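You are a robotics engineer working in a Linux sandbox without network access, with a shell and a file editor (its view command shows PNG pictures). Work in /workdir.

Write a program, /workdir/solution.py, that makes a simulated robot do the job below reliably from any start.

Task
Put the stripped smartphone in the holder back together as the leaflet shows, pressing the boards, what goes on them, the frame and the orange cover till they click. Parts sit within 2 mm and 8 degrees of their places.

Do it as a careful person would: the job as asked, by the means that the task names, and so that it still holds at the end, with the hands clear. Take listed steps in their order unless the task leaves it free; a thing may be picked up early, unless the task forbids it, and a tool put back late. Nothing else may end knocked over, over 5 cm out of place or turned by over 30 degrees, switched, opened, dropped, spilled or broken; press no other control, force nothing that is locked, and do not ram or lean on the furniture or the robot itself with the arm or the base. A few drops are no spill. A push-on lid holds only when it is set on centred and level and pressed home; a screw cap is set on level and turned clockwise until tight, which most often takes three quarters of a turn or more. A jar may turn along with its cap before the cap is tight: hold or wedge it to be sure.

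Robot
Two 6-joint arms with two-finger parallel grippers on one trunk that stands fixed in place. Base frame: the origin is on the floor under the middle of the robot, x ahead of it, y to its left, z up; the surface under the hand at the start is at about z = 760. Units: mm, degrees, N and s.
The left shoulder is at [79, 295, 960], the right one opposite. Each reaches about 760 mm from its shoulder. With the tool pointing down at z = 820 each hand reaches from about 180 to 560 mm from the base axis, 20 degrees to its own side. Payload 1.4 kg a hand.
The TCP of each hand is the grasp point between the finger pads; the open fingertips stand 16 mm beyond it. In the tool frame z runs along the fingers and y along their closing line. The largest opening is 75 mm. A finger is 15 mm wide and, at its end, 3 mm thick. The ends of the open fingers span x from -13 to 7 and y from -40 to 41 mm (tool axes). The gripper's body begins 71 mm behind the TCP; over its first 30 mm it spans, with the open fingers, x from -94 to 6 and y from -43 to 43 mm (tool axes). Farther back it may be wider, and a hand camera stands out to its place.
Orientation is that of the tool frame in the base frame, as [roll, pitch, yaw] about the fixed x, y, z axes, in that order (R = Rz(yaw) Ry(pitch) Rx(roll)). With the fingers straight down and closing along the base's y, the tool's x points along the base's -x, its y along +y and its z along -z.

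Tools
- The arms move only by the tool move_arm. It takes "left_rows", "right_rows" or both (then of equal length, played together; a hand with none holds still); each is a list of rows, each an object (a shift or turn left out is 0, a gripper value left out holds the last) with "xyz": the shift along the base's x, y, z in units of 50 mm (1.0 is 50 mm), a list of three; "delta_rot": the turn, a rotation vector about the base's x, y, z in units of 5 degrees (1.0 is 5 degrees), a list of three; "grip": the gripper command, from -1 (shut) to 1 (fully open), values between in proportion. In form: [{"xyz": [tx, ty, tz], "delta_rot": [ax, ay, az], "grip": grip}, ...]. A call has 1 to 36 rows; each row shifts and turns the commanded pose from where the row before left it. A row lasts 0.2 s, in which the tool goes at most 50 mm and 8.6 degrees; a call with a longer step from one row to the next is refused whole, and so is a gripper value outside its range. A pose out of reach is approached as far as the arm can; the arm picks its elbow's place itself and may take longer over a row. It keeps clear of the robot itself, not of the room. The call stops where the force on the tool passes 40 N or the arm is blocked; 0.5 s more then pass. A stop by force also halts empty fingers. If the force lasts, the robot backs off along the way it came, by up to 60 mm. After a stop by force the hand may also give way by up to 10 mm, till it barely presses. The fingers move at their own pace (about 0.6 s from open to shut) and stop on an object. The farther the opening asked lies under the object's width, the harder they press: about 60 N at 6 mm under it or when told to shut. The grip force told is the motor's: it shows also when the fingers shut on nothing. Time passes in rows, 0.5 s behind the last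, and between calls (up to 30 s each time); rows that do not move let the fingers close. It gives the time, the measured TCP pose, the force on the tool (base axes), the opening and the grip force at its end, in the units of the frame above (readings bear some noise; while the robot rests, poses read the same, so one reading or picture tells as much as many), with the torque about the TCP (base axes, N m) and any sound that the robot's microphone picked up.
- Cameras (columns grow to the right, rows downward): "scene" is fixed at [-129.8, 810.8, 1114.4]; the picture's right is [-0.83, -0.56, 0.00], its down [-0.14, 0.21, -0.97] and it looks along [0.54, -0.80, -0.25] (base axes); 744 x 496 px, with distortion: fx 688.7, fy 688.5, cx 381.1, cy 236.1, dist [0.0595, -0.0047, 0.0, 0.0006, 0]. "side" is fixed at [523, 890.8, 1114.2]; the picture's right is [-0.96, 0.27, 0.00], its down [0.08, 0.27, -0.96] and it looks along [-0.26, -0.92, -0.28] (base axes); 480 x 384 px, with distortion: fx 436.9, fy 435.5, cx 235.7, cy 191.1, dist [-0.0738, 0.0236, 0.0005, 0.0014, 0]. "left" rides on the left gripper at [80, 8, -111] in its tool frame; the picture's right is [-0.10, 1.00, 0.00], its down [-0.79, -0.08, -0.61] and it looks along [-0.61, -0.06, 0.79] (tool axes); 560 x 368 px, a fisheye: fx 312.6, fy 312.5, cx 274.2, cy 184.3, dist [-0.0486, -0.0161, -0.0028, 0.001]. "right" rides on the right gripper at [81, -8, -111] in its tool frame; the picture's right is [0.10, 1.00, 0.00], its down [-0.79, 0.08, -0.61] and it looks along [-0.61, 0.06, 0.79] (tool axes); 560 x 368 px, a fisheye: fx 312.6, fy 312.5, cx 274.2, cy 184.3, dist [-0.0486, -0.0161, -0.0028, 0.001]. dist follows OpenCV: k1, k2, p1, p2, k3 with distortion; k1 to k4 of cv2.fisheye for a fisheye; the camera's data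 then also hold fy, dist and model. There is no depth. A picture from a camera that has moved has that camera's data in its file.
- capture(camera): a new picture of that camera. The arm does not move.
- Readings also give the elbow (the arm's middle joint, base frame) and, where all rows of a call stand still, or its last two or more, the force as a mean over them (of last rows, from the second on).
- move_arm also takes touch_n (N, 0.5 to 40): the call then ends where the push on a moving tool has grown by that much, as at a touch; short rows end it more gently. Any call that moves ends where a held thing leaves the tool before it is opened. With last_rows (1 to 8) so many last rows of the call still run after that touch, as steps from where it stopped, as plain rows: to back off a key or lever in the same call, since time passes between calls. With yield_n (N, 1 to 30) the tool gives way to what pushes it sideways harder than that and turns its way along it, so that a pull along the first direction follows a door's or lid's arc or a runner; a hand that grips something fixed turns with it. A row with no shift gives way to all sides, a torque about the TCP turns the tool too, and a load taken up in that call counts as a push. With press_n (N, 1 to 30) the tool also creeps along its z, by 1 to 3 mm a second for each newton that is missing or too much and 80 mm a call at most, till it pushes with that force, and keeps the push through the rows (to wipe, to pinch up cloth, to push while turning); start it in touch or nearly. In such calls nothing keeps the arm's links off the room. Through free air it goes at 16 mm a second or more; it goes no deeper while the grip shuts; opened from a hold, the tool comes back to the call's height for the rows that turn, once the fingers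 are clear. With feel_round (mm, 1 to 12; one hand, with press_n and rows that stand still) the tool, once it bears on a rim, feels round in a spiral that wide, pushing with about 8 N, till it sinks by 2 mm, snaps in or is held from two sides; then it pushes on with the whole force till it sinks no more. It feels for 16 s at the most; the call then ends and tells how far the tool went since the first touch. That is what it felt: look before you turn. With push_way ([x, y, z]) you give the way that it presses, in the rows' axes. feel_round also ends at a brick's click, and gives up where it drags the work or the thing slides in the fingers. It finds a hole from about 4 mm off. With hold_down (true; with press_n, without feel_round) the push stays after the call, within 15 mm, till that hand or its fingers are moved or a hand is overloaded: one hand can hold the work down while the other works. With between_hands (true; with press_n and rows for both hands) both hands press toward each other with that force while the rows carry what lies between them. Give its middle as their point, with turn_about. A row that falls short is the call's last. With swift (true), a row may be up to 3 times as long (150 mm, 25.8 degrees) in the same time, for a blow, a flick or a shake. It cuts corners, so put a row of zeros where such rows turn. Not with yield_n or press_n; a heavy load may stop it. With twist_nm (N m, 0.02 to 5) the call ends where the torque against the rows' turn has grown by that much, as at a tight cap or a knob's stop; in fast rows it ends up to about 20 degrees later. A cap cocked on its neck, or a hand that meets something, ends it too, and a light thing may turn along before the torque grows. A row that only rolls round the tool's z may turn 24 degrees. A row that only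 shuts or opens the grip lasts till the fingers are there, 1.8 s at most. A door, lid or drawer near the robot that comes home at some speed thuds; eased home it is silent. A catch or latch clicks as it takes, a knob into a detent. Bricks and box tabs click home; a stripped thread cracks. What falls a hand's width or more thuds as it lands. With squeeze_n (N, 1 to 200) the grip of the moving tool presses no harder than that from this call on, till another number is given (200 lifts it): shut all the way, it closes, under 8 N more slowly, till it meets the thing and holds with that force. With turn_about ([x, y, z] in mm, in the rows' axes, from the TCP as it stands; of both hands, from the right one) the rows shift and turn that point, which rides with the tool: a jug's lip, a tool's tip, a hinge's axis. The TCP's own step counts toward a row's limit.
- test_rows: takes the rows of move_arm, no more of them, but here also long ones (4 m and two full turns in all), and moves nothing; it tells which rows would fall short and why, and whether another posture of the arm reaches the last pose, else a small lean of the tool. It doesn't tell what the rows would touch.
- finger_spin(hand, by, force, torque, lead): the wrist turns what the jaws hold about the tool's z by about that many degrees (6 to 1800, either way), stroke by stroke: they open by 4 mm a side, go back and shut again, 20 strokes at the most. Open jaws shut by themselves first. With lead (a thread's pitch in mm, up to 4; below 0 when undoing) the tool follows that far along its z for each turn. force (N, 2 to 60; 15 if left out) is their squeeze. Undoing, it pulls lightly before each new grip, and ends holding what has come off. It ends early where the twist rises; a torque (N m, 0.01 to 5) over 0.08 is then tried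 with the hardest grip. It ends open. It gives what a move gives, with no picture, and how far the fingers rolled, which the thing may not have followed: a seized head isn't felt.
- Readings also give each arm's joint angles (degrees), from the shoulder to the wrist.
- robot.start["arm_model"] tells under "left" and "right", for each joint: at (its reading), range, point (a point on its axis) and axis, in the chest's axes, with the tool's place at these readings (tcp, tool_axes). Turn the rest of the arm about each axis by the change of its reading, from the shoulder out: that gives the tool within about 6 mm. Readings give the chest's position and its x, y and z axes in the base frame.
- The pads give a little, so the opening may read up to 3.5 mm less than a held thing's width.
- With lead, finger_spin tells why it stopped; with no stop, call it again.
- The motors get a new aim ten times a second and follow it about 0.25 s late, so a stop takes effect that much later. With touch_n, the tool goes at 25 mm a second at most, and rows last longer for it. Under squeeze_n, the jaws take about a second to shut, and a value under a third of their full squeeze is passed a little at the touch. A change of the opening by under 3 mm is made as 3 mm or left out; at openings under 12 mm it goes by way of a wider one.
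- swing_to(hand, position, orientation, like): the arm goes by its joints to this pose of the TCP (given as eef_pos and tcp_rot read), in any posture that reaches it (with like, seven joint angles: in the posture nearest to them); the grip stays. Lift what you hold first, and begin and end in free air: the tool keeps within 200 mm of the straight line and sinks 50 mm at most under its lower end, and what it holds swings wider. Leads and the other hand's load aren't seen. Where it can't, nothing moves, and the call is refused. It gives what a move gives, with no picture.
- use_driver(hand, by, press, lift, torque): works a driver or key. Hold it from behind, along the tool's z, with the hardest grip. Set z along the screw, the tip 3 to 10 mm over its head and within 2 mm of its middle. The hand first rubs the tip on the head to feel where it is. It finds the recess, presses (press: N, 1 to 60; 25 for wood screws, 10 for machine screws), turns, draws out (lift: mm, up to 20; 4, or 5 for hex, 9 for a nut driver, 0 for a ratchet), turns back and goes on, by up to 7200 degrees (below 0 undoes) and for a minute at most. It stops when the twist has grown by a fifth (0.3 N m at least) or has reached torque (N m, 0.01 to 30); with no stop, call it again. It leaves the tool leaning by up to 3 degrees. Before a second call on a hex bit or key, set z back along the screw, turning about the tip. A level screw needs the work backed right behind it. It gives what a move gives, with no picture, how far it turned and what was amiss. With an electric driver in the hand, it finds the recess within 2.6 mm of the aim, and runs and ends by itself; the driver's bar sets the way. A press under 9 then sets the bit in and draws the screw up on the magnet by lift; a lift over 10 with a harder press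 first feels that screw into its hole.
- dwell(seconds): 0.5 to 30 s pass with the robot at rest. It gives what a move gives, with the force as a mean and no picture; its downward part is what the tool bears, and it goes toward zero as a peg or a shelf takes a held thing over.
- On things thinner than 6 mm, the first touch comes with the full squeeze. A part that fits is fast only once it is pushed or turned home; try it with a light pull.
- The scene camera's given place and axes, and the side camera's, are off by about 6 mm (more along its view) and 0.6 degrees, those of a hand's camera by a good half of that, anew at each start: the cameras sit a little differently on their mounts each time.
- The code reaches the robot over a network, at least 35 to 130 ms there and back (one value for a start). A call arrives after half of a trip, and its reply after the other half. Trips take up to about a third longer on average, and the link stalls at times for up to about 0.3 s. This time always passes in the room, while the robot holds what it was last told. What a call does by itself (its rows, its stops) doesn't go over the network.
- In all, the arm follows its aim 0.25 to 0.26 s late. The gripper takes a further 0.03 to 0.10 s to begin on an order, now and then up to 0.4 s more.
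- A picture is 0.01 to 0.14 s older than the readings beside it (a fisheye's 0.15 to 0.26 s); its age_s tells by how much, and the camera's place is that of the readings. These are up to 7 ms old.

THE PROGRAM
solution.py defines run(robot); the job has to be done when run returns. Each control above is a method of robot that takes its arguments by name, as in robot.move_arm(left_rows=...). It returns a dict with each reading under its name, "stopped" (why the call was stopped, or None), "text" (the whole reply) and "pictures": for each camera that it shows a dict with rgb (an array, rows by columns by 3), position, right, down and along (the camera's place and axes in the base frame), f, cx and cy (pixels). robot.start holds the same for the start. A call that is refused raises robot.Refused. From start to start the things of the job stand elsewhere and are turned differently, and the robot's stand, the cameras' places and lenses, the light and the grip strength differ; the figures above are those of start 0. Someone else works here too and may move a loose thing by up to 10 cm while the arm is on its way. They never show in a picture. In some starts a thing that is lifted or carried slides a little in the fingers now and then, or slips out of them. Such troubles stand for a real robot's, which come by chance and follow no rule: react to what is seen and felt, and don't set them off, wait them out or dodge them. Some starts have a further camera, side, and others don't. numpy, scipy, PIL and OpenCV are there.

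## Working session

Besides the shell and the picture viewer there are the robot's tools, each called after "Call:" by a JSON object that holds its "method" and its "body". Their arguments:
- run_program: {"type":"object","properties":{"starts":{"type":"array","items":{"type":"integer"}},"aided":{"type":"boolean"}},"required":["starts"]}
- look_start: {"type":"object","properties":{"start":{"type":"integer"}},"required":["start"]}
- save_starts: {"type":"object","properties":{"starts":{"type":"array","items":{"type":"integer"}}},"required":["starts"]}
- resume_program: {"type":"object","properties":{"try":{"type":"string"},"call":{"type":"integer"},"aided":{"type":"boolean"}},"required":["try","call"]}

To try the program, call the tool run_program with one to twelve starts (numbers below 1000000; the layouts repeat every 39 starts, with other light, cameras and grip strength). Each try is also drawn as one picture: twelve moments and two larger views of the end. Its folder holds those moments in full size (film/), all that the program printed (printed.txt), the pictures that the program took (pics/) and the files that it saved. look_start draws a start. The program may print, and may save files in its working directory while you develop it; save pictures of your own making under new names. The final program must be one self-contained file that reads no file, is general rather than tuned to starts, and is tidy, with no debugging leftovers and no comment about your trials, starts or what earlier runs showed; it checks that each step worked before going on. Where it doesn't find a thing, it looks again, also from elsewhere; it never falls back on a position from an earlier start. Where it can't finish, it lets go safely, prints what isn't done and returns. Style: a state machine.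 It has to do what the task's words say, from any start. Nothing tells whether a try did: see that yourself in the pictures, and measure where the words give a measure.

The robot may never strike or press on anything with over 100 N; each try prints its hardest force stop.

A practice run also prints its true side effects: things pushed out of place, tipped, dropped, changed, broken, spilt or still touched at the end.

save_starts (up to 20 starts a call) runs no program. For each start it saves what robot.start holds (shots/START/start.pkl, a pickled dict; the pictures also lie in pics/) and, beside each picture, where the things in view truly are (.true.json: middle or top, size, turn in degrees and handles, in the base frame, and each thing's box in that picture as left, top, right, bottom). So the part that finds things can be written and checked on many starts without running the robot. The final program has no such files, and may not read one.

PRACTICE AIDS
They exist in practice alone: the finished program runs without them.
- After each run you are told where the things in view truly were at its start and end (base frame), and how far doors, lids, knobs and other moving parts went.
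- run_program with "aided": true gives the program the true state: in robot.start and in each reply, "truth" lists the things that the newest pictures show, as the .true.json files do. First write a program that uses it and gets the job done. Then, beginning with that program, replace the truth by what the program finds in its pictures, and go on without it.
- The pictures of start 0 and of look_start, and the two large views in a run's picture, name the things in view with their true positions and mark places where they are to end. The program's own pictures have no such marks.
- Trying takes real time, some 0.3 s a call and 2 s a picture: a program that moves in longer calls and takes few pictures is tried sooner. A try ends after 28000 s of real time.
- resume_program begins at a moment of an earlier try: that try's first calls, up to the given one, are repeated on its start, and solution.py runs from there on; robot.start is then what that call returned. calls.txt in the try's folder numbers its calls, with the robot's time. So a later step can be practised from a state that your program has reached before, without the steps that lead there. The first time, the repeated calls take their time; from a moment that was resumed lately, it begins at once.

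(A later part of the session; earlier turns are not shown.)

```bash
cd /workdir/dev/src; cat 10_geometry.py 20_shapes.py 25_parts.py
```

```text
import enum
import itertools
import math
from dataclasses import dataclass, field

import cv2
import numpy as np
from scipy.spatial.transform import Rotation

cv2.setNumThreads(1)
DEG = math.pi / 180


# ---------------------------------------------------------------- geometry

def pose(rotation=None, place=(0, 0, 0)):
    m = np.eye(4)
    if rotation is not None:
        m[:3, :3] = rotation
    m[:3, 3] = place
    return m


def shift(x=0.0, y=0.0, z=0.0):
    return pose(None, (x, y, z))


def inverse(m):
    return pose(m[:3, :3].T, -m[:3, :3].T @ m[:3, 3])


def apply(m, points):
    return np.asarray(points, float) @ m[:3, :3].T + m[:3, 3]


def spin(axis, angle):
    """Rotation matrix about a unit axis (radians)."""
    x, y, z = axis
    c, s = math.cos(angle), math.sin(angle)
    t = 1 - c
    return np.array([[t * x * x + c, t * x * y - s * z, t * x * z + s * y],
                     [t * x * y + s * z, t * y * y + c, t * y * z - s * x],
                     [t * x * z - s * y, t * y * z + s * x, t * z * z + c]])


def turn(axis, degrees):
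    """Pose that turns about the x, y or z axis."""
    return pose(spin(np.eye(3)["xyz".index(axis)], degrees * DEG))


def from_vector(vector):
    angle = math.sqrt(vector @ vector)
    return spin(vector / angle, angle) if angle > 1e-12 else np.eye(3)


def to_vector(rotation):
    return cv2.Rodrigues(np.ascontiguousarray(rotation))[0].ravel() if np.trace(rotation) < 2.99 else \
        0.5 * np.array([rotation[2, 1] - rotation[1, 2], rotation[0, 2] - rotation[2, 0],
                        rotation[1, 0] - rotation[0, 1]]) * (1 + (3 - np.trace(rotation)) / 6)


def from_twist(twist):
    return pose(from_vector(twist[3:]), twist[:3])


def to_twist(m):
    return np.concatenate([m[:3, 3], to_vector(m[:3, :3])])


def miss_between(a, b):
    """The shift and turn that lead from one pose to another, in the outer frame's axes."""
    return np.concatenate([b[:3, 3] - a[:3, 3], to_vector(b[:3, :3] @ a[:3, :3].T)])


def apart(a, b):
    """Distance (mm) and angle (degrees) between two poses."""
    twist = to_twist(inverse(a) @ b)
    return np.linalg.norm(twist[:3]), np.linalg.norm(twist[3:]) / DEG


def heading(m):
    return math.atan2(m[1, 0], m[0, 0]) / DEG


def unit(vector):
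    vector = np.asarray(vector, float)
    return vector / (np.linalg.norm(vector, axis=-1, keepdims=True) + 1e-12)


def certainty(mm, degrees):
    """Information matrix of a pose that is known to within these spreads."""
    spread = np.concatenate([np.broadcast_to(mm, 3), np.broadcast_to(degrees, 3) * DEG])
    return np.diag(spread ** -2.0)


FINGERS_DOWN = pose(np.diag([-1.0, 1.0, -1.0]))


def hand_pose(place, bearing=0.0, lean=0.0):
    """The hand with its fingers closing level, leaning its tips out towards a bearing."""
    return shift(*place) @ turn("z", bearing) @ turn("y", -lean) @ FINGERS_DOWN


# ---------------------------------------------------------------- edge models
# An edge model has a row for each sample point: place, direction, the way into the face that it
# bounds, the colour step expected on entering that face (zero: any), and the normals of the two
# faces that meet there.

UP = np.array([0.0, 0.0, 1.0])
ANY = (0, 0, 0)
BLUE, YELLOW, DARK, WOOD = np.array([[45, 130, 160], [200, 160, 40], [65, 65, 68], [150, 115, 50.0]])


def edge(a, b, inward, step=ANY, faces=(UP, UP), gap=2.0, trim=1.0):
    a, b = np.array(a, float), np.array(b, float)
    length = np.linalg.norm(b - a)
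    trim = min(trim, length / 3)
    along = np.linspace(trim, length - trim, max(2, round((length - 2 * trim) / gap) + 1))
    rest = np.concatenate([unit(b - a), inward, unit(step), *faces])
    return np.hstack([a + along[:, None] * unit(b - a), np.tile(rest, (len(along), 1))])


def outline(x0, x1, y0, y1, z, step=ANY, gap=2.0, trim=1.0):
    """The four edges of a level rectangle."""
    more = dict(step=step, gap=gap, trim=trim)
    return np.vstack([edge((x0, y0, z), (x0, y1, z), (1, 0, 0), **more),
                      edge((x1, y0, z), (x1, y1, z), (-1, 0, 0), **more),
                      edge((x0, y0, z), (x1, y0, z), (0, 1, 0), **more),
                      edge((x0, y1, z), (x1, y1, z), (0, -1, 0), **more)])


def moved(edges, m):
    vectors = edges.reshape(-1, 6, 3).copy()
    vectors[:, [0, 1, 2, 4, 5]] = vectors[:, [0, 1, 2, 4, 5]] @ m[:3, :3].T
    vectors[:, 0] += m[:3, 3]
    return vectors.reshape(-1, 18)


# ---------------------------------------------------------------- the bench
# The mat frame has its origin on the mat under the holder's middle, x away from the robot,
# y along the phone towards its camera end and z up.

TABLE_Z = -6.0
MAT = (-190.2, 79.9, -330.8, 330.8)
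JAWS = [(30.9, 35.95, -21.25, 21.25), (-35.95, -30.9, -21.25, 21.25),
        (-16.3, 16.3, 71.5, 76.53), (-16.3, 16.3, -76.53, -71.5)]
JAW_Z = 19.3
HOLDER = (39.92, 88.0, 15.58)
FLOOR_Z = 19.5
TRAVEL_Z = 75.0
STAND_FRONT, STAND_TOP, PILLAR = 167.0, 855.0, 85.0     # the robot's stand and the radius of a shoulder on it
LEAFLET_FOOT, LEAFLET_NORMAL, LEAFLET_SPAN = np.array([83.0, 0, -3]), np.array([-0.866, 0, 0.5]), (-170, 260)


def bench_edges():
    x, y, z = HOLDER
    x0, x1, y0, y1 = MAT
    rows = [outline(*jaw, JAW_Z, YELLOW - DARK, gap=1.5) for jaw in JAWS]
    for inward, a, b in (((-1, 0, 0), (x, -y, z), (x, y, z)), ((0, 1, 0), (-x, -y, z), (x, -y, z)),
                         ((0, -1, 0), (-x, y, z), (x, y, z))):
        rows.append(edge(a, b, inward, DARK - BLUE, (np.array(inward),) * 2, gap=3.0, trim=3.0))
    for inward, a, b, beyond in (((-1, 0, 0), (x1, y0, 0), (x1, y1, 0), WOOD),
                                 ((1, 0, 0), (x0, y0, 0), (x0, y1, 0), DARK),
                                 ((0, 1, 0), (x0, y0, 0), (x1, y0, 0), DARK),
                                 ((0, -1, 0), (x0, y1, 0), (x1, y1, 0), DARK)):
        rows.append(edge(a, b, inward, BLUE - beyond, gap=7.0, trim=15.0))
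    return np.vstack(rows)


BENCH_EDGES = bench_edges()

# ---------------------------------------------------------------- the hand
# In the tool frame the straight side of the fingers faces the camera (+x), and they flare out
# on the other side.

TIP_Z, TIP_HALF, TIP_THICK = 15.9, 6.0, 2.7
TIP = np.array([0, 0, TIP_Z])
FULL_OPENING = 75.0
HAND_HULL = np.array([[x, y, z] for x, z, half in ((6, -58, 55), (-94, -60, 55), (-98, -130, 45), (-90, -200, 50),
                                                   (0, -200, 50), (102, -110, 24), (82, -92, 24))
                      for y in (-half, half)])
FINGER_SECTIONS = [(TIP_Z, -TIP_HALF, TIP_THICK), (1, -18, 5.2), (-12.3, -30, 7.5), (-28, -48, 14), (-45, -70, 21),
                   (-60, -90, 23)]      # z, the flared side's x, thickness


def finger_corners(opening, side):
    return np.array([[x, side * (opening / 2 + y), z] for z, back, thick in FINGER_SECTIONS
                     for x in (TIP_HALF, back) for y in (0, thick)])


def finger_edges(opening):
    rows = []
    for side in (-1, 1):
        inner_tip, outer_tip, knee, root, back_tip, flare = (np.array([
            [5.7, 0, 14.75], [6.06, 2.69, 15.44], [6.18, 7.51, -12.28], [6.26, 21.08, -45], [-6.18, -0.1, 13.95],
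            [-30.9, 0.78, -14]]) + [0, opening / 2, 0]) * [1, side, 1]
        front, inner = np.eye(3)[0], np.array([0, -side, 0])
        for a, b, inward, face in ((outer_tip, knee, inner, front), (knee, root, inner, front),
                                   (inner_tip, outer_tip, -UP, front), (inner_tip, back_tip, -UP, inner),
                                   (back_tip, flare, front, inner)):
            rows.append(edge(a, b, inward, (-0.4, -1, -1), (face, face), gap=1.6, trim=1.5))
    return np.vstack(rows)


# ---------------------------------------------------------------- the parts
# A part's frame has its origin under its middle and, once it is seated, the mat frame's axes.

class Paint(enum.Enum):
    """Brightness against the mat's (log), red over green, green over blue; then their spreads."""
    MAT = (-0.2, -0.22, -0.065, 0.35, 0.055, 0.03)
    TABLE = (-1.2, 0.035, 0.04, 0.3, 0.04, 0.035)
    WOOD = (-0.1, 0.13, 0.25, 0.4, 0.04, 0.06)
    RED = (-0.28, 0.31, 0.02, 0.3, 0.09, 0.04)
    AMBER = (-0.1, 0.17, 0.135, 0.35, 0.05, 0.045)
    ORANGE = (-0.2, 0.27, 0.125, 0.4, 0.055, 0.04)
    BLACK = (-0.85, -0.01, 0.0, 0.4, 0.05, 0.04)
    GREY = (-0.45, -0.01, 0.01, 0.35, 0.045, 0.04)
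    STEEL = (0.0, 0.01, 0.025, 0.45, 0.04, 0.035)
    WHITE = (0.4, 0.0, 0.02, 0.35, 0.045, 0.04)
    GOLD = (0.1, 0.08, 0.16, 0.5, 0.045, 0.06)
    YELLOW = (0.05, 0.1, 0.26, 0.35, 0.045, 0.09)
    BLUE = (-0.3, -0.07, -0.14, 0.3, 0.045, 0.045)
    GREEN = (-0.45, -0.19, 0.14, 0.4, 0.11, 0.07)
    NAVY = (-0.5, -0.06, -0.07, 0.4, 0.06, 0.06)
    SHADOW = (-1.5, -0.12, -0.04, 0.5, 0.08, 0.04)
    DIM_WHITE = (-0.35, -0.04, 0.0, 0.35, 0.06, 0.04)
    DIM_ORANGE = (-0.75, 0.18, 0.11, 0.4, 0.07, 0.05)
    MIRROR = (-0.6, -0.2, -0.045, 0.4, 0.09, 0.035)

    @property
    def rgb(self):
        light, warm, green = self.value[:3]
        return math.exp(light) * (1 + np.array([2 * warm + green, green - warm, -warm - 2 * green]))


PAINTS = list(Paint)


@dataclass
class Shape:
    """A block, a disc or a flat patch on a part; one without paint is a hole."""
    size: tuple
    z: tuple
    paint: Paint
    side: Paint = None
    at: tuple = (0.0, 0.0)
    corner: float = 0.0
    solid: bool = True

    def covers(self, points, margin=0.0):
        beyond = np.abs(points[:, :2] - self.at) - np.array(self.size) / 2 + self.corner
        return np.linalg.norm(np.maximum(beyond, 0), axis=1) + np.minimum(beyond.max(1), 0) < self.corner + margin

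    def rim(self, gap):
        """Points round its outline, and their outward normals."""
        flat, points, normals = np.array(self.size) / 2 - self.corner, [], []
        trim = 0 if self.corner else 0.9
        for normal in np.array([[1, 0], [0, 1], [-1, 0], [0, -1]]):
            across = normal[::-1] * [-1, 1]
            out, half = abs(flat @ normal), abs(flat @ across)
            if half > trim:
                for along in np.linspace(trim - half, half - trim, max(2, int(2 * half / gap))):
                    points.append((out + self.corner) * normal + along * across)
                    normals.append(normal)
            count = math.ceil(self.corner * math.pi / 2 / gap)
            for angle in (np.arange(count) + 0.5) * math.pi / 2 / max(count, 1):
                normals.append(normal * math.cos(angle) + across * math.sin(angle))
                points.append(out * normal + half * across + self.corner * normals[-1])
        return np.array(points) + self.at, np.column_stack([normals, np.zeros(len(normals))])


def patch(size, z, paint, at=(0.0, 0.0), corner=0.0):
    return Shape(size, (z, z), paint, None, at, corner, False)


def spot(width, z, paint, at=(0.0, 0.0)):
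    return patch((width, width), z, paint, at, width / 2)


def socket(size, at, board):
    """The low wall round a seat on a board."""
    return [Shape((size[0] + 2.5, size[1] + 2.5), (2, 3.1), Paint.WHITE, None, at), patch(size, 2.85, board, at)]


@dataclass
class Grip:
    """Two opposite faces: their normal's axis, their middle, how far apart and how long and high they are."""
    axis: int
    middle: tuple
    width: float
    length: float
    z: tuple
    floor: float        # the fingers stay this far over the part's underside at its seat
    cost: float = 0.0


class Part:
    def __init__(self, name, shapes, seat, symmetry, grips=None, floor=0.0, on=None, clicks=True, stand=None):
        self.name, self.shapes, self.symmetry, self.on, self.clicks = name, shapes, symmetry, on, clicks
        self.seat, self.stand = shift(*seat), stand
        solids = [shape for shape in shapes if shape.solid]
        self.half = np.max([np.abs(s.at) + np.array(s.size) / 2 for s in solids], axis=0)
        self.height = max(s.z[1] for s in solids)
        self.radius = np.linalg.norm(self.half)
        self.middle = np.array([0, 0, self.height / 2])
        self.corners = np.array(list(itertools.product(*zip(-self.half, self.half), (0, self.height))))
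        self.skirt = np.array([[*point, min(self.height, 3)] for point in Shape(2 * self.half, (0, 0), None).rim(1.5)[0]])
        self.blocks = np.array([[[*(s.at + k * np.array(s.size) / 2), z] for k, z in zip((-1, 1), s.z)] for s in solids])
        self.grips = grips or [Grip(axis, (0, 0), 2 * self.half[axis], 2 * self.half[1 - axis], (0, self.height), floor)
                               for axis in (0, 1) if 2 * self.half[axis] < FULL_OPENING - 10]
        self.edges = np.vstack([rows for shape in shapes for rows in self.edges_of(shape)])
        self.samples = np.vstack([rows for shape in shapes if shape.paint for rows in self.samples_of(shape)])

    def edges_of(self, shape):
        points, outward = shape.rim(1.2 if self.radius < 20 else 2.0)
        below = [s.paint for s in self.shapes[:self.shapes.index(shape)] if s.covers(np.array([shape.at]))[0]]
        step = unit(shape.paint.rgb - below[-1].rgb) if below and shape.paint and below[-1] else ANY
        each = np.ones((len(points), 1))
        along = np.cross(UP, outward)
        yield np.hstack([points, each * shape.z[1], along, -outward, each * step, each * UP, each * UP])
        if shape.side:
            facing = outward - 0.25 * UP
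            yield np.hstack([points, each * shape.z[0], along, each * UP, each * ANY, facing, facing])
            yield np.hstack([points, each * shape.z[0], along, -outward, each * ANY, each * -UP, each * -UP])

    def samples_of(self, shape):
        """Rows of place, normal, area and paint over its faces."""
        def rows(points, z, normals, area, paint):
            return np.column_stack(np.broadcast_arrays(*points.T, z, *np.transpose(normals), area, PAINTS.index(paint)))
        size, gap = np.array(shape.size), max(1.1, math.sqrt(np.prod(shape.size)) / 9)
        counts = np.ceil(size / gap).astype(int)
        grid = (np.indices(counts).reshape(2, -1).T + 0.5) / counts * size - size / 2 + shape.at
        grid = grid[shape.covers(grid)]
        later = self.shapes[self.shapes.index(shape) + 1:]
        bare = ~np.any([s.covers(grid) for s in later] + [np.zeros(len(grid), bool)], axis=0)
        yield rows(grid[bare], shape.z[1], UP, np.prod(size / counts), shape.paint)
        if shape.side:
            yield rows(grid, shape.z[0], -UP, np.prod(size / counts), shape.paint)
            points, outward = shape.rim(1.5 * gap)
            for part in (0.3, 0.7):
                yield rows(points, np.interp(part, (0, 1), shape.z), outward, 0.75 * gap * np.ptp(shape.z), shape.side)

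    def edges_from(self, eye):
        """The edges that the part itself doesn't hide from a place in its frame."""
        points = self.edges[:, None, :3]
        way = unit(eye - points) + 1e-9
        inset = np.array([0.5, 0.5, 0.3])
        a, b = (self.blocks[:, 0] + inset - points) / way, (self.blocks[:, 1] - inset - points) / way
        hidden = np.maximum(np.minimum(a, b).max(2), 0.6) < np.maximum(a, b).min(2)
        return self.edges[~hidden.any(1)]

    def turns(self):
        """The turns about its z that leave it as it is."""
        return [turn("z", 360 * i / self.symmetry) for i in range(self.symmetry)]


def make_parts():
    """The parts in the leaflet's order."""
    p, disc = Paint, 12
    wall = 2.6
    logic = Part("logic board", [
        Shape((50, 34.5), (0, 2), p.NAVY, p.SHADOW), *socket((13.1, 15.2), (13.15, -7.85), p.NAVY),
        *socket((15.2, 14.2), (-11.5, -6.7), p.NAVY), *socket((10.2, 10.2), (12.0, 10.7), p.NAVY),
        *socket((12.2, 12.2), (-12.5, 10.2), p.NAVY),
        *[Shape((3.5, 12.05), (2, 6.55), p.STEEL, None, (x, 0.1)) for x in (-23.27, 23.27)]],
        (0, 30.7, FLOOR_Z), 1, stand=(15, 135),
        grips=[Grip(0, (0, 0.1), 50, 12, (2, 6.5), 3.0)] + [Grip(1, (x, 0.1), 12, 3.5, (2, 6.5), 3.4, 3) for x in (-23.3, 23.3)])
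    charging = Part("charging board", [
        Shape((28.1, 21.3), (0, 2), p.GREEN, p.SHADOW), *socket((12.2, 18.3), (-7.02, -0.36), p.GREEN),
        Shape((7, 6.85), (2, 5.55), p.WHITE, None, (6.75, -7.9))],
        (-5.6, -53.5, FLOOR_Z), 1, stand=(30, -135),
        grips=[Grip(axis, (6.75, -7.9), 7, 7, (2, 5.5), floor) for axis, floor in ((0, 3.3), (1, 2.6))])
    return [
        Part("headphone module", [Shape((7.9, 12.9), (0, 5.7), p.WHITE, p.DIM_WHITE),
                                  *[patch((5.85, 1.55), 5.9, p.GOLD, (0, y)) for y in (-3.63, 0, 3.63)]],
             (17, 57.5, FLOOR_Z), 1, floor=wall, clicks=False),
        Part("selfie camera", [Shape((9.1, 9.1), (0, 5.0), p.AMBER, p.DIM_ORANGE), spot(5.85, 5.25, p.BLACK)],
             (-17, 59.5, FLOOR_Z), 4, floor=wall, clicks=False),
        Part("earpiece", [Shape((13.95, 6.95), (0, 4.95), p.BLACK, p.SHADOW), patch((11.4, 4.9), 5.15, p.RED)],
             (0, 61, FLOOR_Z), 2, floor=wall, clicks=False),
        Part("vibration motor", [Shape((9.85, 9.85), (0, 5.1), p.WHITE, p.MIRROR, corner=4.925), spot(6.6, 5.25, p.BLUE)],
             (17.5, -55.5, FLOOR_Z), disc, floor=wall, clicks=False),
        charging, logic,
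        Part("sim reader", [Shape((13.1, 15.1), (0, 3.7), p.WHITE, p.DIM_WHITE), patch((7.9, 8.9), 3.9, p.RED),
                            patch((4.7, 5.3), 3.95, p.GOLD)],
             (13.15, -7.85, 2), 2, floor=1.8, on=logic, stand=(-150, 15)),
        Part("shield can", [Shape((15.0, 14.05), (0, 3.7), p.GOLD, p.GREEN)],
             (-11.5, -6.7, 2), 2, floor=1.8, on=logic, stand=(-150, 135)),
        Part("wide camera", [Shape((10, 10), (0, 5.15), p.BLACK, p.SHADOW), spot(5.8, 5.9, p.BLUE), spot(2.8, 5.9, p.BLACK)],
             (12.0, 10.7, 2), 4, floor=2.4, on=logic),
        Part("main camera", [Shape((11.9, 11.9), (0, 6.75), p.WHITE, p.MIRROR), spot(9.65, 7.15, p.BLACK)],
             (-12.5, 10.2, 2), 4, floor=3.4, on=logic),
        Part("loudspeaker", [Shape((11.9, 18), (0, 5.2), p.GREY, p.SHADOW), patch((8.5, 13.3), 5.6, p.STEEL)],
             (-7.02, -0.36, 2), 2, floor=2.3, on=charging),
        Part("battery", [Shape((48, 52), (0, 5.85), p.WHITE, p.DIM_WHITE), patch((48, 4.4), 5.9, p.YELLOW, (0, 23.8))],
             (0, -15.1, FLOOR_Z), 1, floor=2.8, clicks=False),
        Part("link strip", [Shape((7.2, 60.2), (4.3, 5.27), p.AMBER),
                            *[Shape((6.3, 5.1), (0, 5.55), p.WHITE, p.SHADOW, (0, y)) for y in (-33.33, 33.33)]],
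             (1.2, -15, FLOOR_Z + 2), 2,
             grips=[Grip(0, (0, 0), 7, 50, (4.3, 5.3), 4.0)] + [Grip(0, (0, y), 7, 6, (0, 5.5), 2, 1) for y in (-33.3, 33.3)]),
        Part("connector clip", [Shape((18.6, 9.1), (1.4, 2.35), p.STEEL),
                                *[Shape((5.6, 8.9), (0, 3.6), p.STEEL, p.MIRROR, (x, 0)) for x in (-12.1, 12.1)],
                                *[spot(1.85, 3.7, p.BLACK, (x, 0)) for x in (-12.0, 12.0)]],
             (1.2, -11.5, 5.7), 2, floor=0.8, on=logic, stand=(-97, -75)),
        Part("mid frame", [Shape((55.6, 137), (0, 10.5), p.GREY, p.SHADOW, corner=7.2), patch((53, 53.9), 10.5, None, (0, -14.95)),
                           patch((36.6, 13.4), 10.7, p.WHITE, (0, 23.66)), spot(10.7, 10.5, None, (-12.5, 40.75)),
                           spot(8.7, 10.5, None, (12.1, 41.25))],
             (0, 0, FLOOR_Z), 1, floor=4.0),
        Part("rear cover", [Shape((59.05, 140), (0, 10.3), p.ORANGE, p.DIM_ORANGE, corner=9.3),
                            patch((41.9, 17.9), 10.7, p.BLACK, (0, 40.73), 5.2)],
             (0, 0, FLOOR_Z + 1), 1, floor=4.0)]
```

```bash
cd /workdir/dev/src; cat 30_view.py 35_find.py
```

```text
# ---------------------------------------------------------------- pictures

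class View:
    """A picture with its lens and its camera's pose."""

    def __init__(self, picture):
        self.rgb = picture["rgb"]
        self.focal = np.array([picture["f"], picture.get("fy", picture["f"])])
        self.centre = np.array([picture["cx"], picture["cy"]])
        self.dist = np.array(picture.get("dist", np.zeros(5)), float)
        self.fisheye = picture.get("model") == "fisheye"
        axes = np.array([picture["right"], picture["down"], picture["along"]]).T
        self.camera = pose(Rotation.from_matrix(axes).as_matrix(), picture["position"])
        self.free = np.zeros(self.rgb.shape[:2], bool)
        self.free[4:-4, 4:-4] = True
        self.tints = None

    def lens(self, points):
        """Pixels of points in the camera's frame."""
        k, flat, depth = self.dist, points[..., :2], points[..., 2:]
        if self.fisheye:
            radius = np.linalg.norm(flat, axis=-1, keepdims=True) + 1e-9
            angle = np.minimum(np.arctan2(radius, depth), 1.3)
            a2 = angle * angle
            flat = flat * angle * (1 + a2 * (k[0] + a2 * (k[1] + a2 * (k[2] + a2 * k[3])))) / radius
        else:
            flat = np.clip(flat / np.maximum(depth, 1e-3), -1.2, 1.2)
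            r2 = (flat * flat).sum(-1, keepdims=True)
            flat = flat * (1 + r2 * (k[0] + r2 * k[1]))
        return flat * self.focal + self.centre

    def pixels(self, points):
        return self.lens(apply(inverse(self.camera), points))

    def shows(self, pixels):
        rows, columns = self.free.shape
        u = np.clip(np.rint(pixels[..., 0]).astype(int), 0, columns - 1)
        v = np.clip(np.rint(pixels[..., 1]).astype(int), 0, rows - 1)
        return self.free[v, u]

    def colours(self, pixels, image=None):
        flat = pixels.astype(np.float32).reshape(-1, pixels.shape[-2], 2)
        image = self.rgb.astype(np.float32) if image is None else image
        parts = [cv2.remap(image, flat[i:i + 30000], None, cv2.INTER_LINEAR) for i in range(0, len(flat), 30000)]
        return np.concatenate(parts).reshape(*pixels.shape[:-1], -1)

    def plan(self, x, y, z):
        """Colours on a level grid (rows x, columns y), and where they are seen."""
        pixels = self.pixels(np.stack(np.broadcast_arrays(x[:, None], y[None], z), -1))
        return self.colours(pixels), self.shows(pixels)

    def hide_hand(self, mount, opening, margin):
        hidden = np.zeros(self.free.shape, np.uint8)
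        for side in (-1, 1):
            corners = self.lens(apply(inverse(mount), finger_corners(opening, side)))
            for piece in (corners[:12], corners[8:]):
                cv2.fillConvexPoly(hidden, cv2.convexHull(np.rint(16 * piece).astype(np.int32)), 1, shift=4)
        hidden = cv2.dilate(hidden, cv2.getStructuringElement(cv2.MORPH_ELLIPSE, (2 * margin + 1,) * 2))
        v, u = np.indices(hidden.shape)
        self.free = (hidden == 0) & (np.hypot(u - self.centre[0], v - self.centre[1]) < 0.9 * self.focal[0])
        self.free &= (v > 3) & (v < self.centre[1] + 0.3 * self.focal[1]) & (u > 3) & (u < u.max() - 3)


def find_edges(view, placed, edges, reach):
    """Looks across each visible model edge for the picture's edge.

    Returns its offsets (pixels), their strengths, and the offsets' slopes for a twist of the model.
    """
    to_camera = inverse(view.camera) @ placed
    sight = unit(inverse(to_camera)[:3, 3] - edges[:, :3])
    edges = edges[((sight * edges[:, 12:15]).sum(1) > 0.03) | ((sight * edges[:, 15:18]).sum(1) > 0.03)]
    points = apply(to_camera, edges[:, :3])
    pixels = view.lens(points)
    seen = view.shows(pixels)
    edges, points, pixels = edges[seen], points[seen], pixels[seen]
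    if not len(edges):
        return np.zeros(0), np.zeros(0), np.zeros((0, 6))
    slopes = np.stack([view.lens(points + 0.01 * axis) - pixels for axis in to_camera[:3, :3].T], 1) / 0.01
    along = unit((slopes * edges[:, 3:6, None]).sum(1))
    across = np.stack([-along[:, 1], along[:, 0]], 1)
    across *= np.where(((slopes * edges[:, 6:9, None]).sum(1) * across).sum(1) < 0, -1, 1)[:, None]
    steps = np.arange(-reach - 1, reach + 1.01, 0.5)
    grid = (pixels[:, None, None] + steps[:, None, None] * across[:, None, None]
            + np.array([-1.0, 0, 1])[:, None] * along[:, None, None]).astype(np.float32)
    profile = cv2.remap(view.rgb.astype(np.float32), grid.reshape(len(edges), -1, 2), None, cv2.INTER_CUBIC)
    profile = profile.reshape(len(edges), len(steps), 3, 3).mean(2)
    change, steps = profile[:, 2:] - profile[:, :-2], steps[1:-1]
    size = np.linalg.norm(change, axis=2) + 1e-6
    expected = np.maximum((change * edges[:, None, 9:12]).sum(2), 0) ** 2 / size
    response = np.where(edges[:, 9:12].any(1)[:, None], expected, size)
    before, middle, after = response[:, :-2], response[:, 1:-1], response[:, 2:]
    merit = np.where((middle >= before) & (middle >= after), middle, 0) * np.exp(-0.5 * (steps[1:-1] / reach) ** 2)
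    best = np.arange(len(edges)), merit.argmax(1)
    a, b, c = before[best], middle[best], after[best]
    offsets = steps[1:-1][best[1]] + 0.25 * np.clip((a - c) / (a - 2 * b + c - 1e-9), -1, 1)
    slopes = (slopes * across[:, None]).sum(2)
    return offsets, np.where(merit[best] > 0, b, 0), np.hstack([slopes, np.cross(edges[:, :3], slopes)])


@dataclass
class Fit:
    pose: np.ndarray
    information: np.ndarray
    matched: float      # how many sample points lie on an edge of the picture
    share: float        # and what part of the visible ones that is


def fit_edges(sights, start, information, reaches, expected=None):
    """The pose at which edge models lie best on their pictures; sights are (view, edges) pairs."""
    expected = start if expected is None else expected
    placed, total, matched, count = start, information, 0.0, 0
    for reach in reaches:
        offsets, strengths, slopes = map(np.concatenate, zip(*(
            find_edges(view, placed, edges, reach) for view, edges in sights)))
        trust = strengths ** 2 / (strengths ** 2 + 6.0 ** 2)
        strayed, twist = to_twist(inverse(expected) @ placed), np.zeros(6)
        for width in (0.8, 0.6, 0.4, 0.3, 0.3):
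            weights = 4 * trust / (1 + ((offsets - slopes @ twist) / max(width * reach, 0.5)) ** 2) ** 2
            total = (slopes * weights[:, None]).T @ slopes + information
            twist = np.linalg.solve(total, slopes.T @ (weights * offsets) - information @ strayed)
        placed = placed @ from_twist(twist)
        matched, count = (trust * (np.abs(offsets - slopes @ twist) < 0.7)).sum(), len(offsets)
    return Fit(placed, total, matched, matched / max(count, 1))


def blueness(colours):
    """From 0 to 1: how much a colour is the mat's."""
    red, green, blue = np.moveaxis(colours, -1, 0)
    cool = (np.minimum(green, blue) - red) / (np.maximum(green, blue) + 25)
    even = green / (blue + 1)
    return np.clip((cool - 0.14) / 0.14, 0, 1) * np.clip((even - 0.58) / 0.1, 0, 1) * np.clip((1.25 - even) / 0.15, 0, 1)


def find_mat(views, height):
    """The mat frame in the base frame, roughly, from pictures whose cameras are in the base frame."""
    cell, best = 5.0, (0.0, None)
    x, y = np.arange(-100, 1100, cell), np.arange(-800, 800, cell)
    votes = np.zeros((len(x), len(y)), np.float32)
    for view in views:
        colours, seen = view.plan(x, y, height)
        blue = blueness(colours)
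        votes += seen * (blue - 0.5 * (1 - blue) * (colours[..., 0] > 1.3 * colours[..., 2] + 10) - 0.1)
    u, v = np.meshgrid(np.arange(-50, 51) * cell, np.arange(-80, 81) * cell, indexing="ij")
    for bearing in range(-12, 13, 2):
        local = apply(turn("z", -bearing), np.stack([u, v, 0 * u], -1))
        depth = np.minimum.reduce([local[..., 0] - MAT[0], MAT[1] - local[..., 0],
                                   local[..., 1] - MAT[2], MAT[3] - local[..., 1]])
        pattern = (np.clip(depth / cell, -1, 1) * (depth > -40)).astype(np.float32)
        scores = cv2.matchTemplate(votes, pattern, cv2.TM_CCORR) / (pattern > 0).sum()
        i, j = np.unravel_index(scores.argmax(), scores.shape)
        if scores[i, j] > best[0]:
            best = scores[i, j], shift(x[i + 50], y[j + 80], height) @ turn("z", bearing)
    return best[1] if best[0] > 0.25 else None


def find_bench(view):
    """Guesses at the bench's pose in a view whose camera pose may be far off."""
    cell = 2.0
    x, y = np.arange(-260, 150, cell), np.arange(-400, 400, cell)
    u, v = np.meshgrid(x[20:-20], y[20:-20], indexing="ij")
    low, low_seen = view.plan(x, y, 0.0)
    high, high_seen = view.plan(x, y, JAW_Z)
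    blue = (blueness(low) - 0.5) * low_seen
    yellow = np.clip(5 * (high[..., 1] - high[..., 2]) / (high.sum(-1) + 30), 0, 1) * high_seen
    guesses = []
    for bearing in (-6, -3, 0, 3, 6):
        a, b, _ = np.moveaxis(apply(turn("z", -bearing), np.stack([u, v, 0 * u], -1)), -1, 0)
        depth = np.minimum.reduce([a - MAT[0], MAT[1] - a, b - MAT[2], MAT[3] - b])
        jaws = sum(((a > x0 - 1) & (a < x1 + 1) & (b > y0) & (b < y1)) for x0, x1, y0, y1 in JAWS).astype(np.float32)
        patterns = ((blue, np.clip(depth / 6, -1, 1) * (np.abs(depth) < 25)),
                    (yellow, 12 * (cv2.GaussianBlur(jaws, (0, 0), 1) - cv2.GaussianBlur(jaws, (0, 0), 3))))
        scores = [cv2.matchTemplate(image.astype(np.float32), pattern.astype(np.float32), cv2.TM_CCORR)
                  for image, pattern in patterns]
        for score in (scores[0] + scores[1], scores[1]):
            i, j = np.unravel_index(score.argmax(), score.shape)
            guesses.append(shift((i - 20) * cell, (j - 20) * cell) @ turn("z", bearing))
    return guesses


# ---------------------------------------------------------------- finding parts

def over_mat(points):
    """How far points lie within the mat's outline (negative outside)."""
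    x, y = points[..., 0], points[..., 1]
    return np.minimum(np.minimum(x - MAT[0], MAT[1] - x), np.minimum(y - MAT[2], MAT[3] - y))


def tints(view):
    """A picture's colours as Paint gives them, with the mat as the standard of light."""
    image = view.rgb.astype(np.float32)
    mat = (blueness(image) > 0.9) & view.free
    if mat.sum() < 200:
        mat = view.free
    else:
        cast = np.median(image[mat][:, 1] / image[mat][:, 2]) / 0.84
        image *= np.float32([1 / cast, 1, cast])
    light = image[..., 1:].mean(2)
    total, share = (cv2.GaussianBlur(cv2.resize(np.float32(a), None, fx=1 / 8, fy=1 / 8, interpolation=cv2.INTER_AREA), (0, 0), 3)
                    for a in (light * mat, mat))
    level = cv2.resize((total + 0.02 * np.median(light[mat])) / (share + 0.02), light.shape[::-1])
    red, green, blue = np.moveaxis(image / (level[..., None] + 1), 2, 0)
    whole = red + green + blue + 0.2
    return np.dstack([np.log(whole / 3), (red - green) / whole, (green - blue) / whole]).astype(np.float32)


def likeness(tint, paint):
    centre, spread = np.float32(paint.value).reshape(2, 3)
    return np.exp(-0.5 * (((tint - centre) / spread) ** 2).sum(-1))


class Plan:
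    """A view as seen from straight above, with each cell's evidence for each paint."""

    def __init__(self, view, middle, reach, cell=0.7):
        self.eye, self.cell, self.view = view.camera[:3, 3], cell, view
        x, y = (np.arange(m - r, m + r, cell) for m, r in zip(middle[:2], np.broadcast_to(reach, 2)))
        self.origin = np.array([x[0], y[0]])
        self.ground = np.stack(np.broadcast_arrays(x[:, None], y[None], 0.0), -1)
        pixels = view.pixels(self.ground)
        if view.tints is None:
            view.tints = tints(view)
        self.tint, self.seen = view.colours(pixels, view.tints), view.shows(pixels)
        self.seen[[0, -1]] = self.seen[:, [0, -1]] = False
        depth = over_mat(self.ground)
        self.plain = np.maximum(likeness(self.tint, Paint.MAT) * (depth > -8), (depth < 6) * np.maximum(
            likeness(self.tint, Paint.TABLE), likeness(self.tint, Paint.WOOD)))
        self.evidence = np.zeros((len(PAINTS), *self.seen.shape), np.float32)
        self.known = set()

    def cells(self, points):
        scale = self.eye[2] / (self.eye[2] - points[..., 2:])
        return (self.eye[:2] + (points[..., :2] - self.eye[:2]) * scale - self.origin) / self.cell

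    def cover(self, points):
        """The cells behind a convex thing."""
        mask = np.zeros(self.seen.shape, np.uint8)
        cv2.fillConvexPoly(mask, cv2.convexHull(np.rint(self.cells(points)[:, ::-1]).astype(np.int32)), 1)
        return mask > 0

    def leave_out(self, mask):
        self.seen &= ~mask
        self.evidence[:, mask] = 0

    def weigh(self, part, poses, shifts):
        """The evidence for a part at each pose (rows) moved by each level shift (columns)."""
        for index in set(part.samples[:, 7].astype(int)) - self.known:
            self.evidence[index] = self.seen * np.log((likeness(self.tint, PAINTS[index]) + 0.015) / (self.plain + 0.04))
            self.known.add(index)
        scores = []
        for placed in poses:
            points, normals = apply(placed, part.samples[:, :3]), part.samples[:, 3:6] @ placed[:3, :3].T
            sight = self.eye - points - [*shifts.mean(0), 0]
            areas = part.samples[:, 6] * (sight * normals).sum(1) / sight[:, 2]
            areas *= np.where(normals[:, 2] > 0.5, 1, 0.5)
            facing = areas > 0.1 * part.samples[:, 6]
            scale = self.eye[2] / (self.eye[2] - points[facing, 2]) / self.cell
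            u, v = (np.clip((self.cells(points[facing])[:, i] + shifts[:, i, None] * scale + 0.5).astype(int), 0, size - 1)
                    for i, size in enumerate(self.seen.shape))
            scores.append(self.evidence[part.samples[facing, 7].astype(int), u, v] @ areas[facing] / areas[facing].sum())
        return np.array(scores)


def resting(part, facing, place):
    """The pose of a part with this rotation whose middle is over a place whose z bears it."""
    rotation = facing[:3, :3]
    lowest = ((part.corners - part.middle) @ rotation[2]).min()
    return shift(place[0], place[1], place[2] - lowest) @ pose(rotation) @ shift(*-part.middle)


def search(plan, part, around, reach, bearings, facing=np.eye(4)):
    """The best pose of a part within reach of a place, and the evidence for it."""
    step = np.clip(min(part.half) / 3, 1.2, 4)
    spread = np.arange(-reach, reach + 0.1, step)
    shifts = np.stack(np.meshgrid(spread, spread), -1).reshape(-1, 2)
    fine = np.stack(np.meshgrid(*[np.linspace(-1, 1, 5)] * 2), -1).reshape(-1, 2)
    around, swing = np.array(around, float), np.ptp(bearings) / max(len(bearings) - 1, 1)
    for _ in range(3):
        poses = [resting(part, turn("z", bearing) @ facing, around) for bearing in bearings]
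        scores = plan.weigh(part, poses, shifts)
        i, j = np.unravel_index(scores.argmax(), scores.shape)
        around[:2] += shifts[j]
        found = scores[i, j], shift(*shifts[j]) @ poses[i]
        bearings, shifts = bearings[i] + swing * np.linspace(-1, 1, 5), step * fine
        step, swing = step / 2.5, swing / 2.5
    return found


def fit_part(views, part, start, information, reaches=(3, 2, 1.5), expected=None):
    sights = [(view, part.edges_from(apply(inverse(start), view.camera[:3, 3]))) for view in views]
    return fit_edges(sights, start, information, reaches, expected)
```

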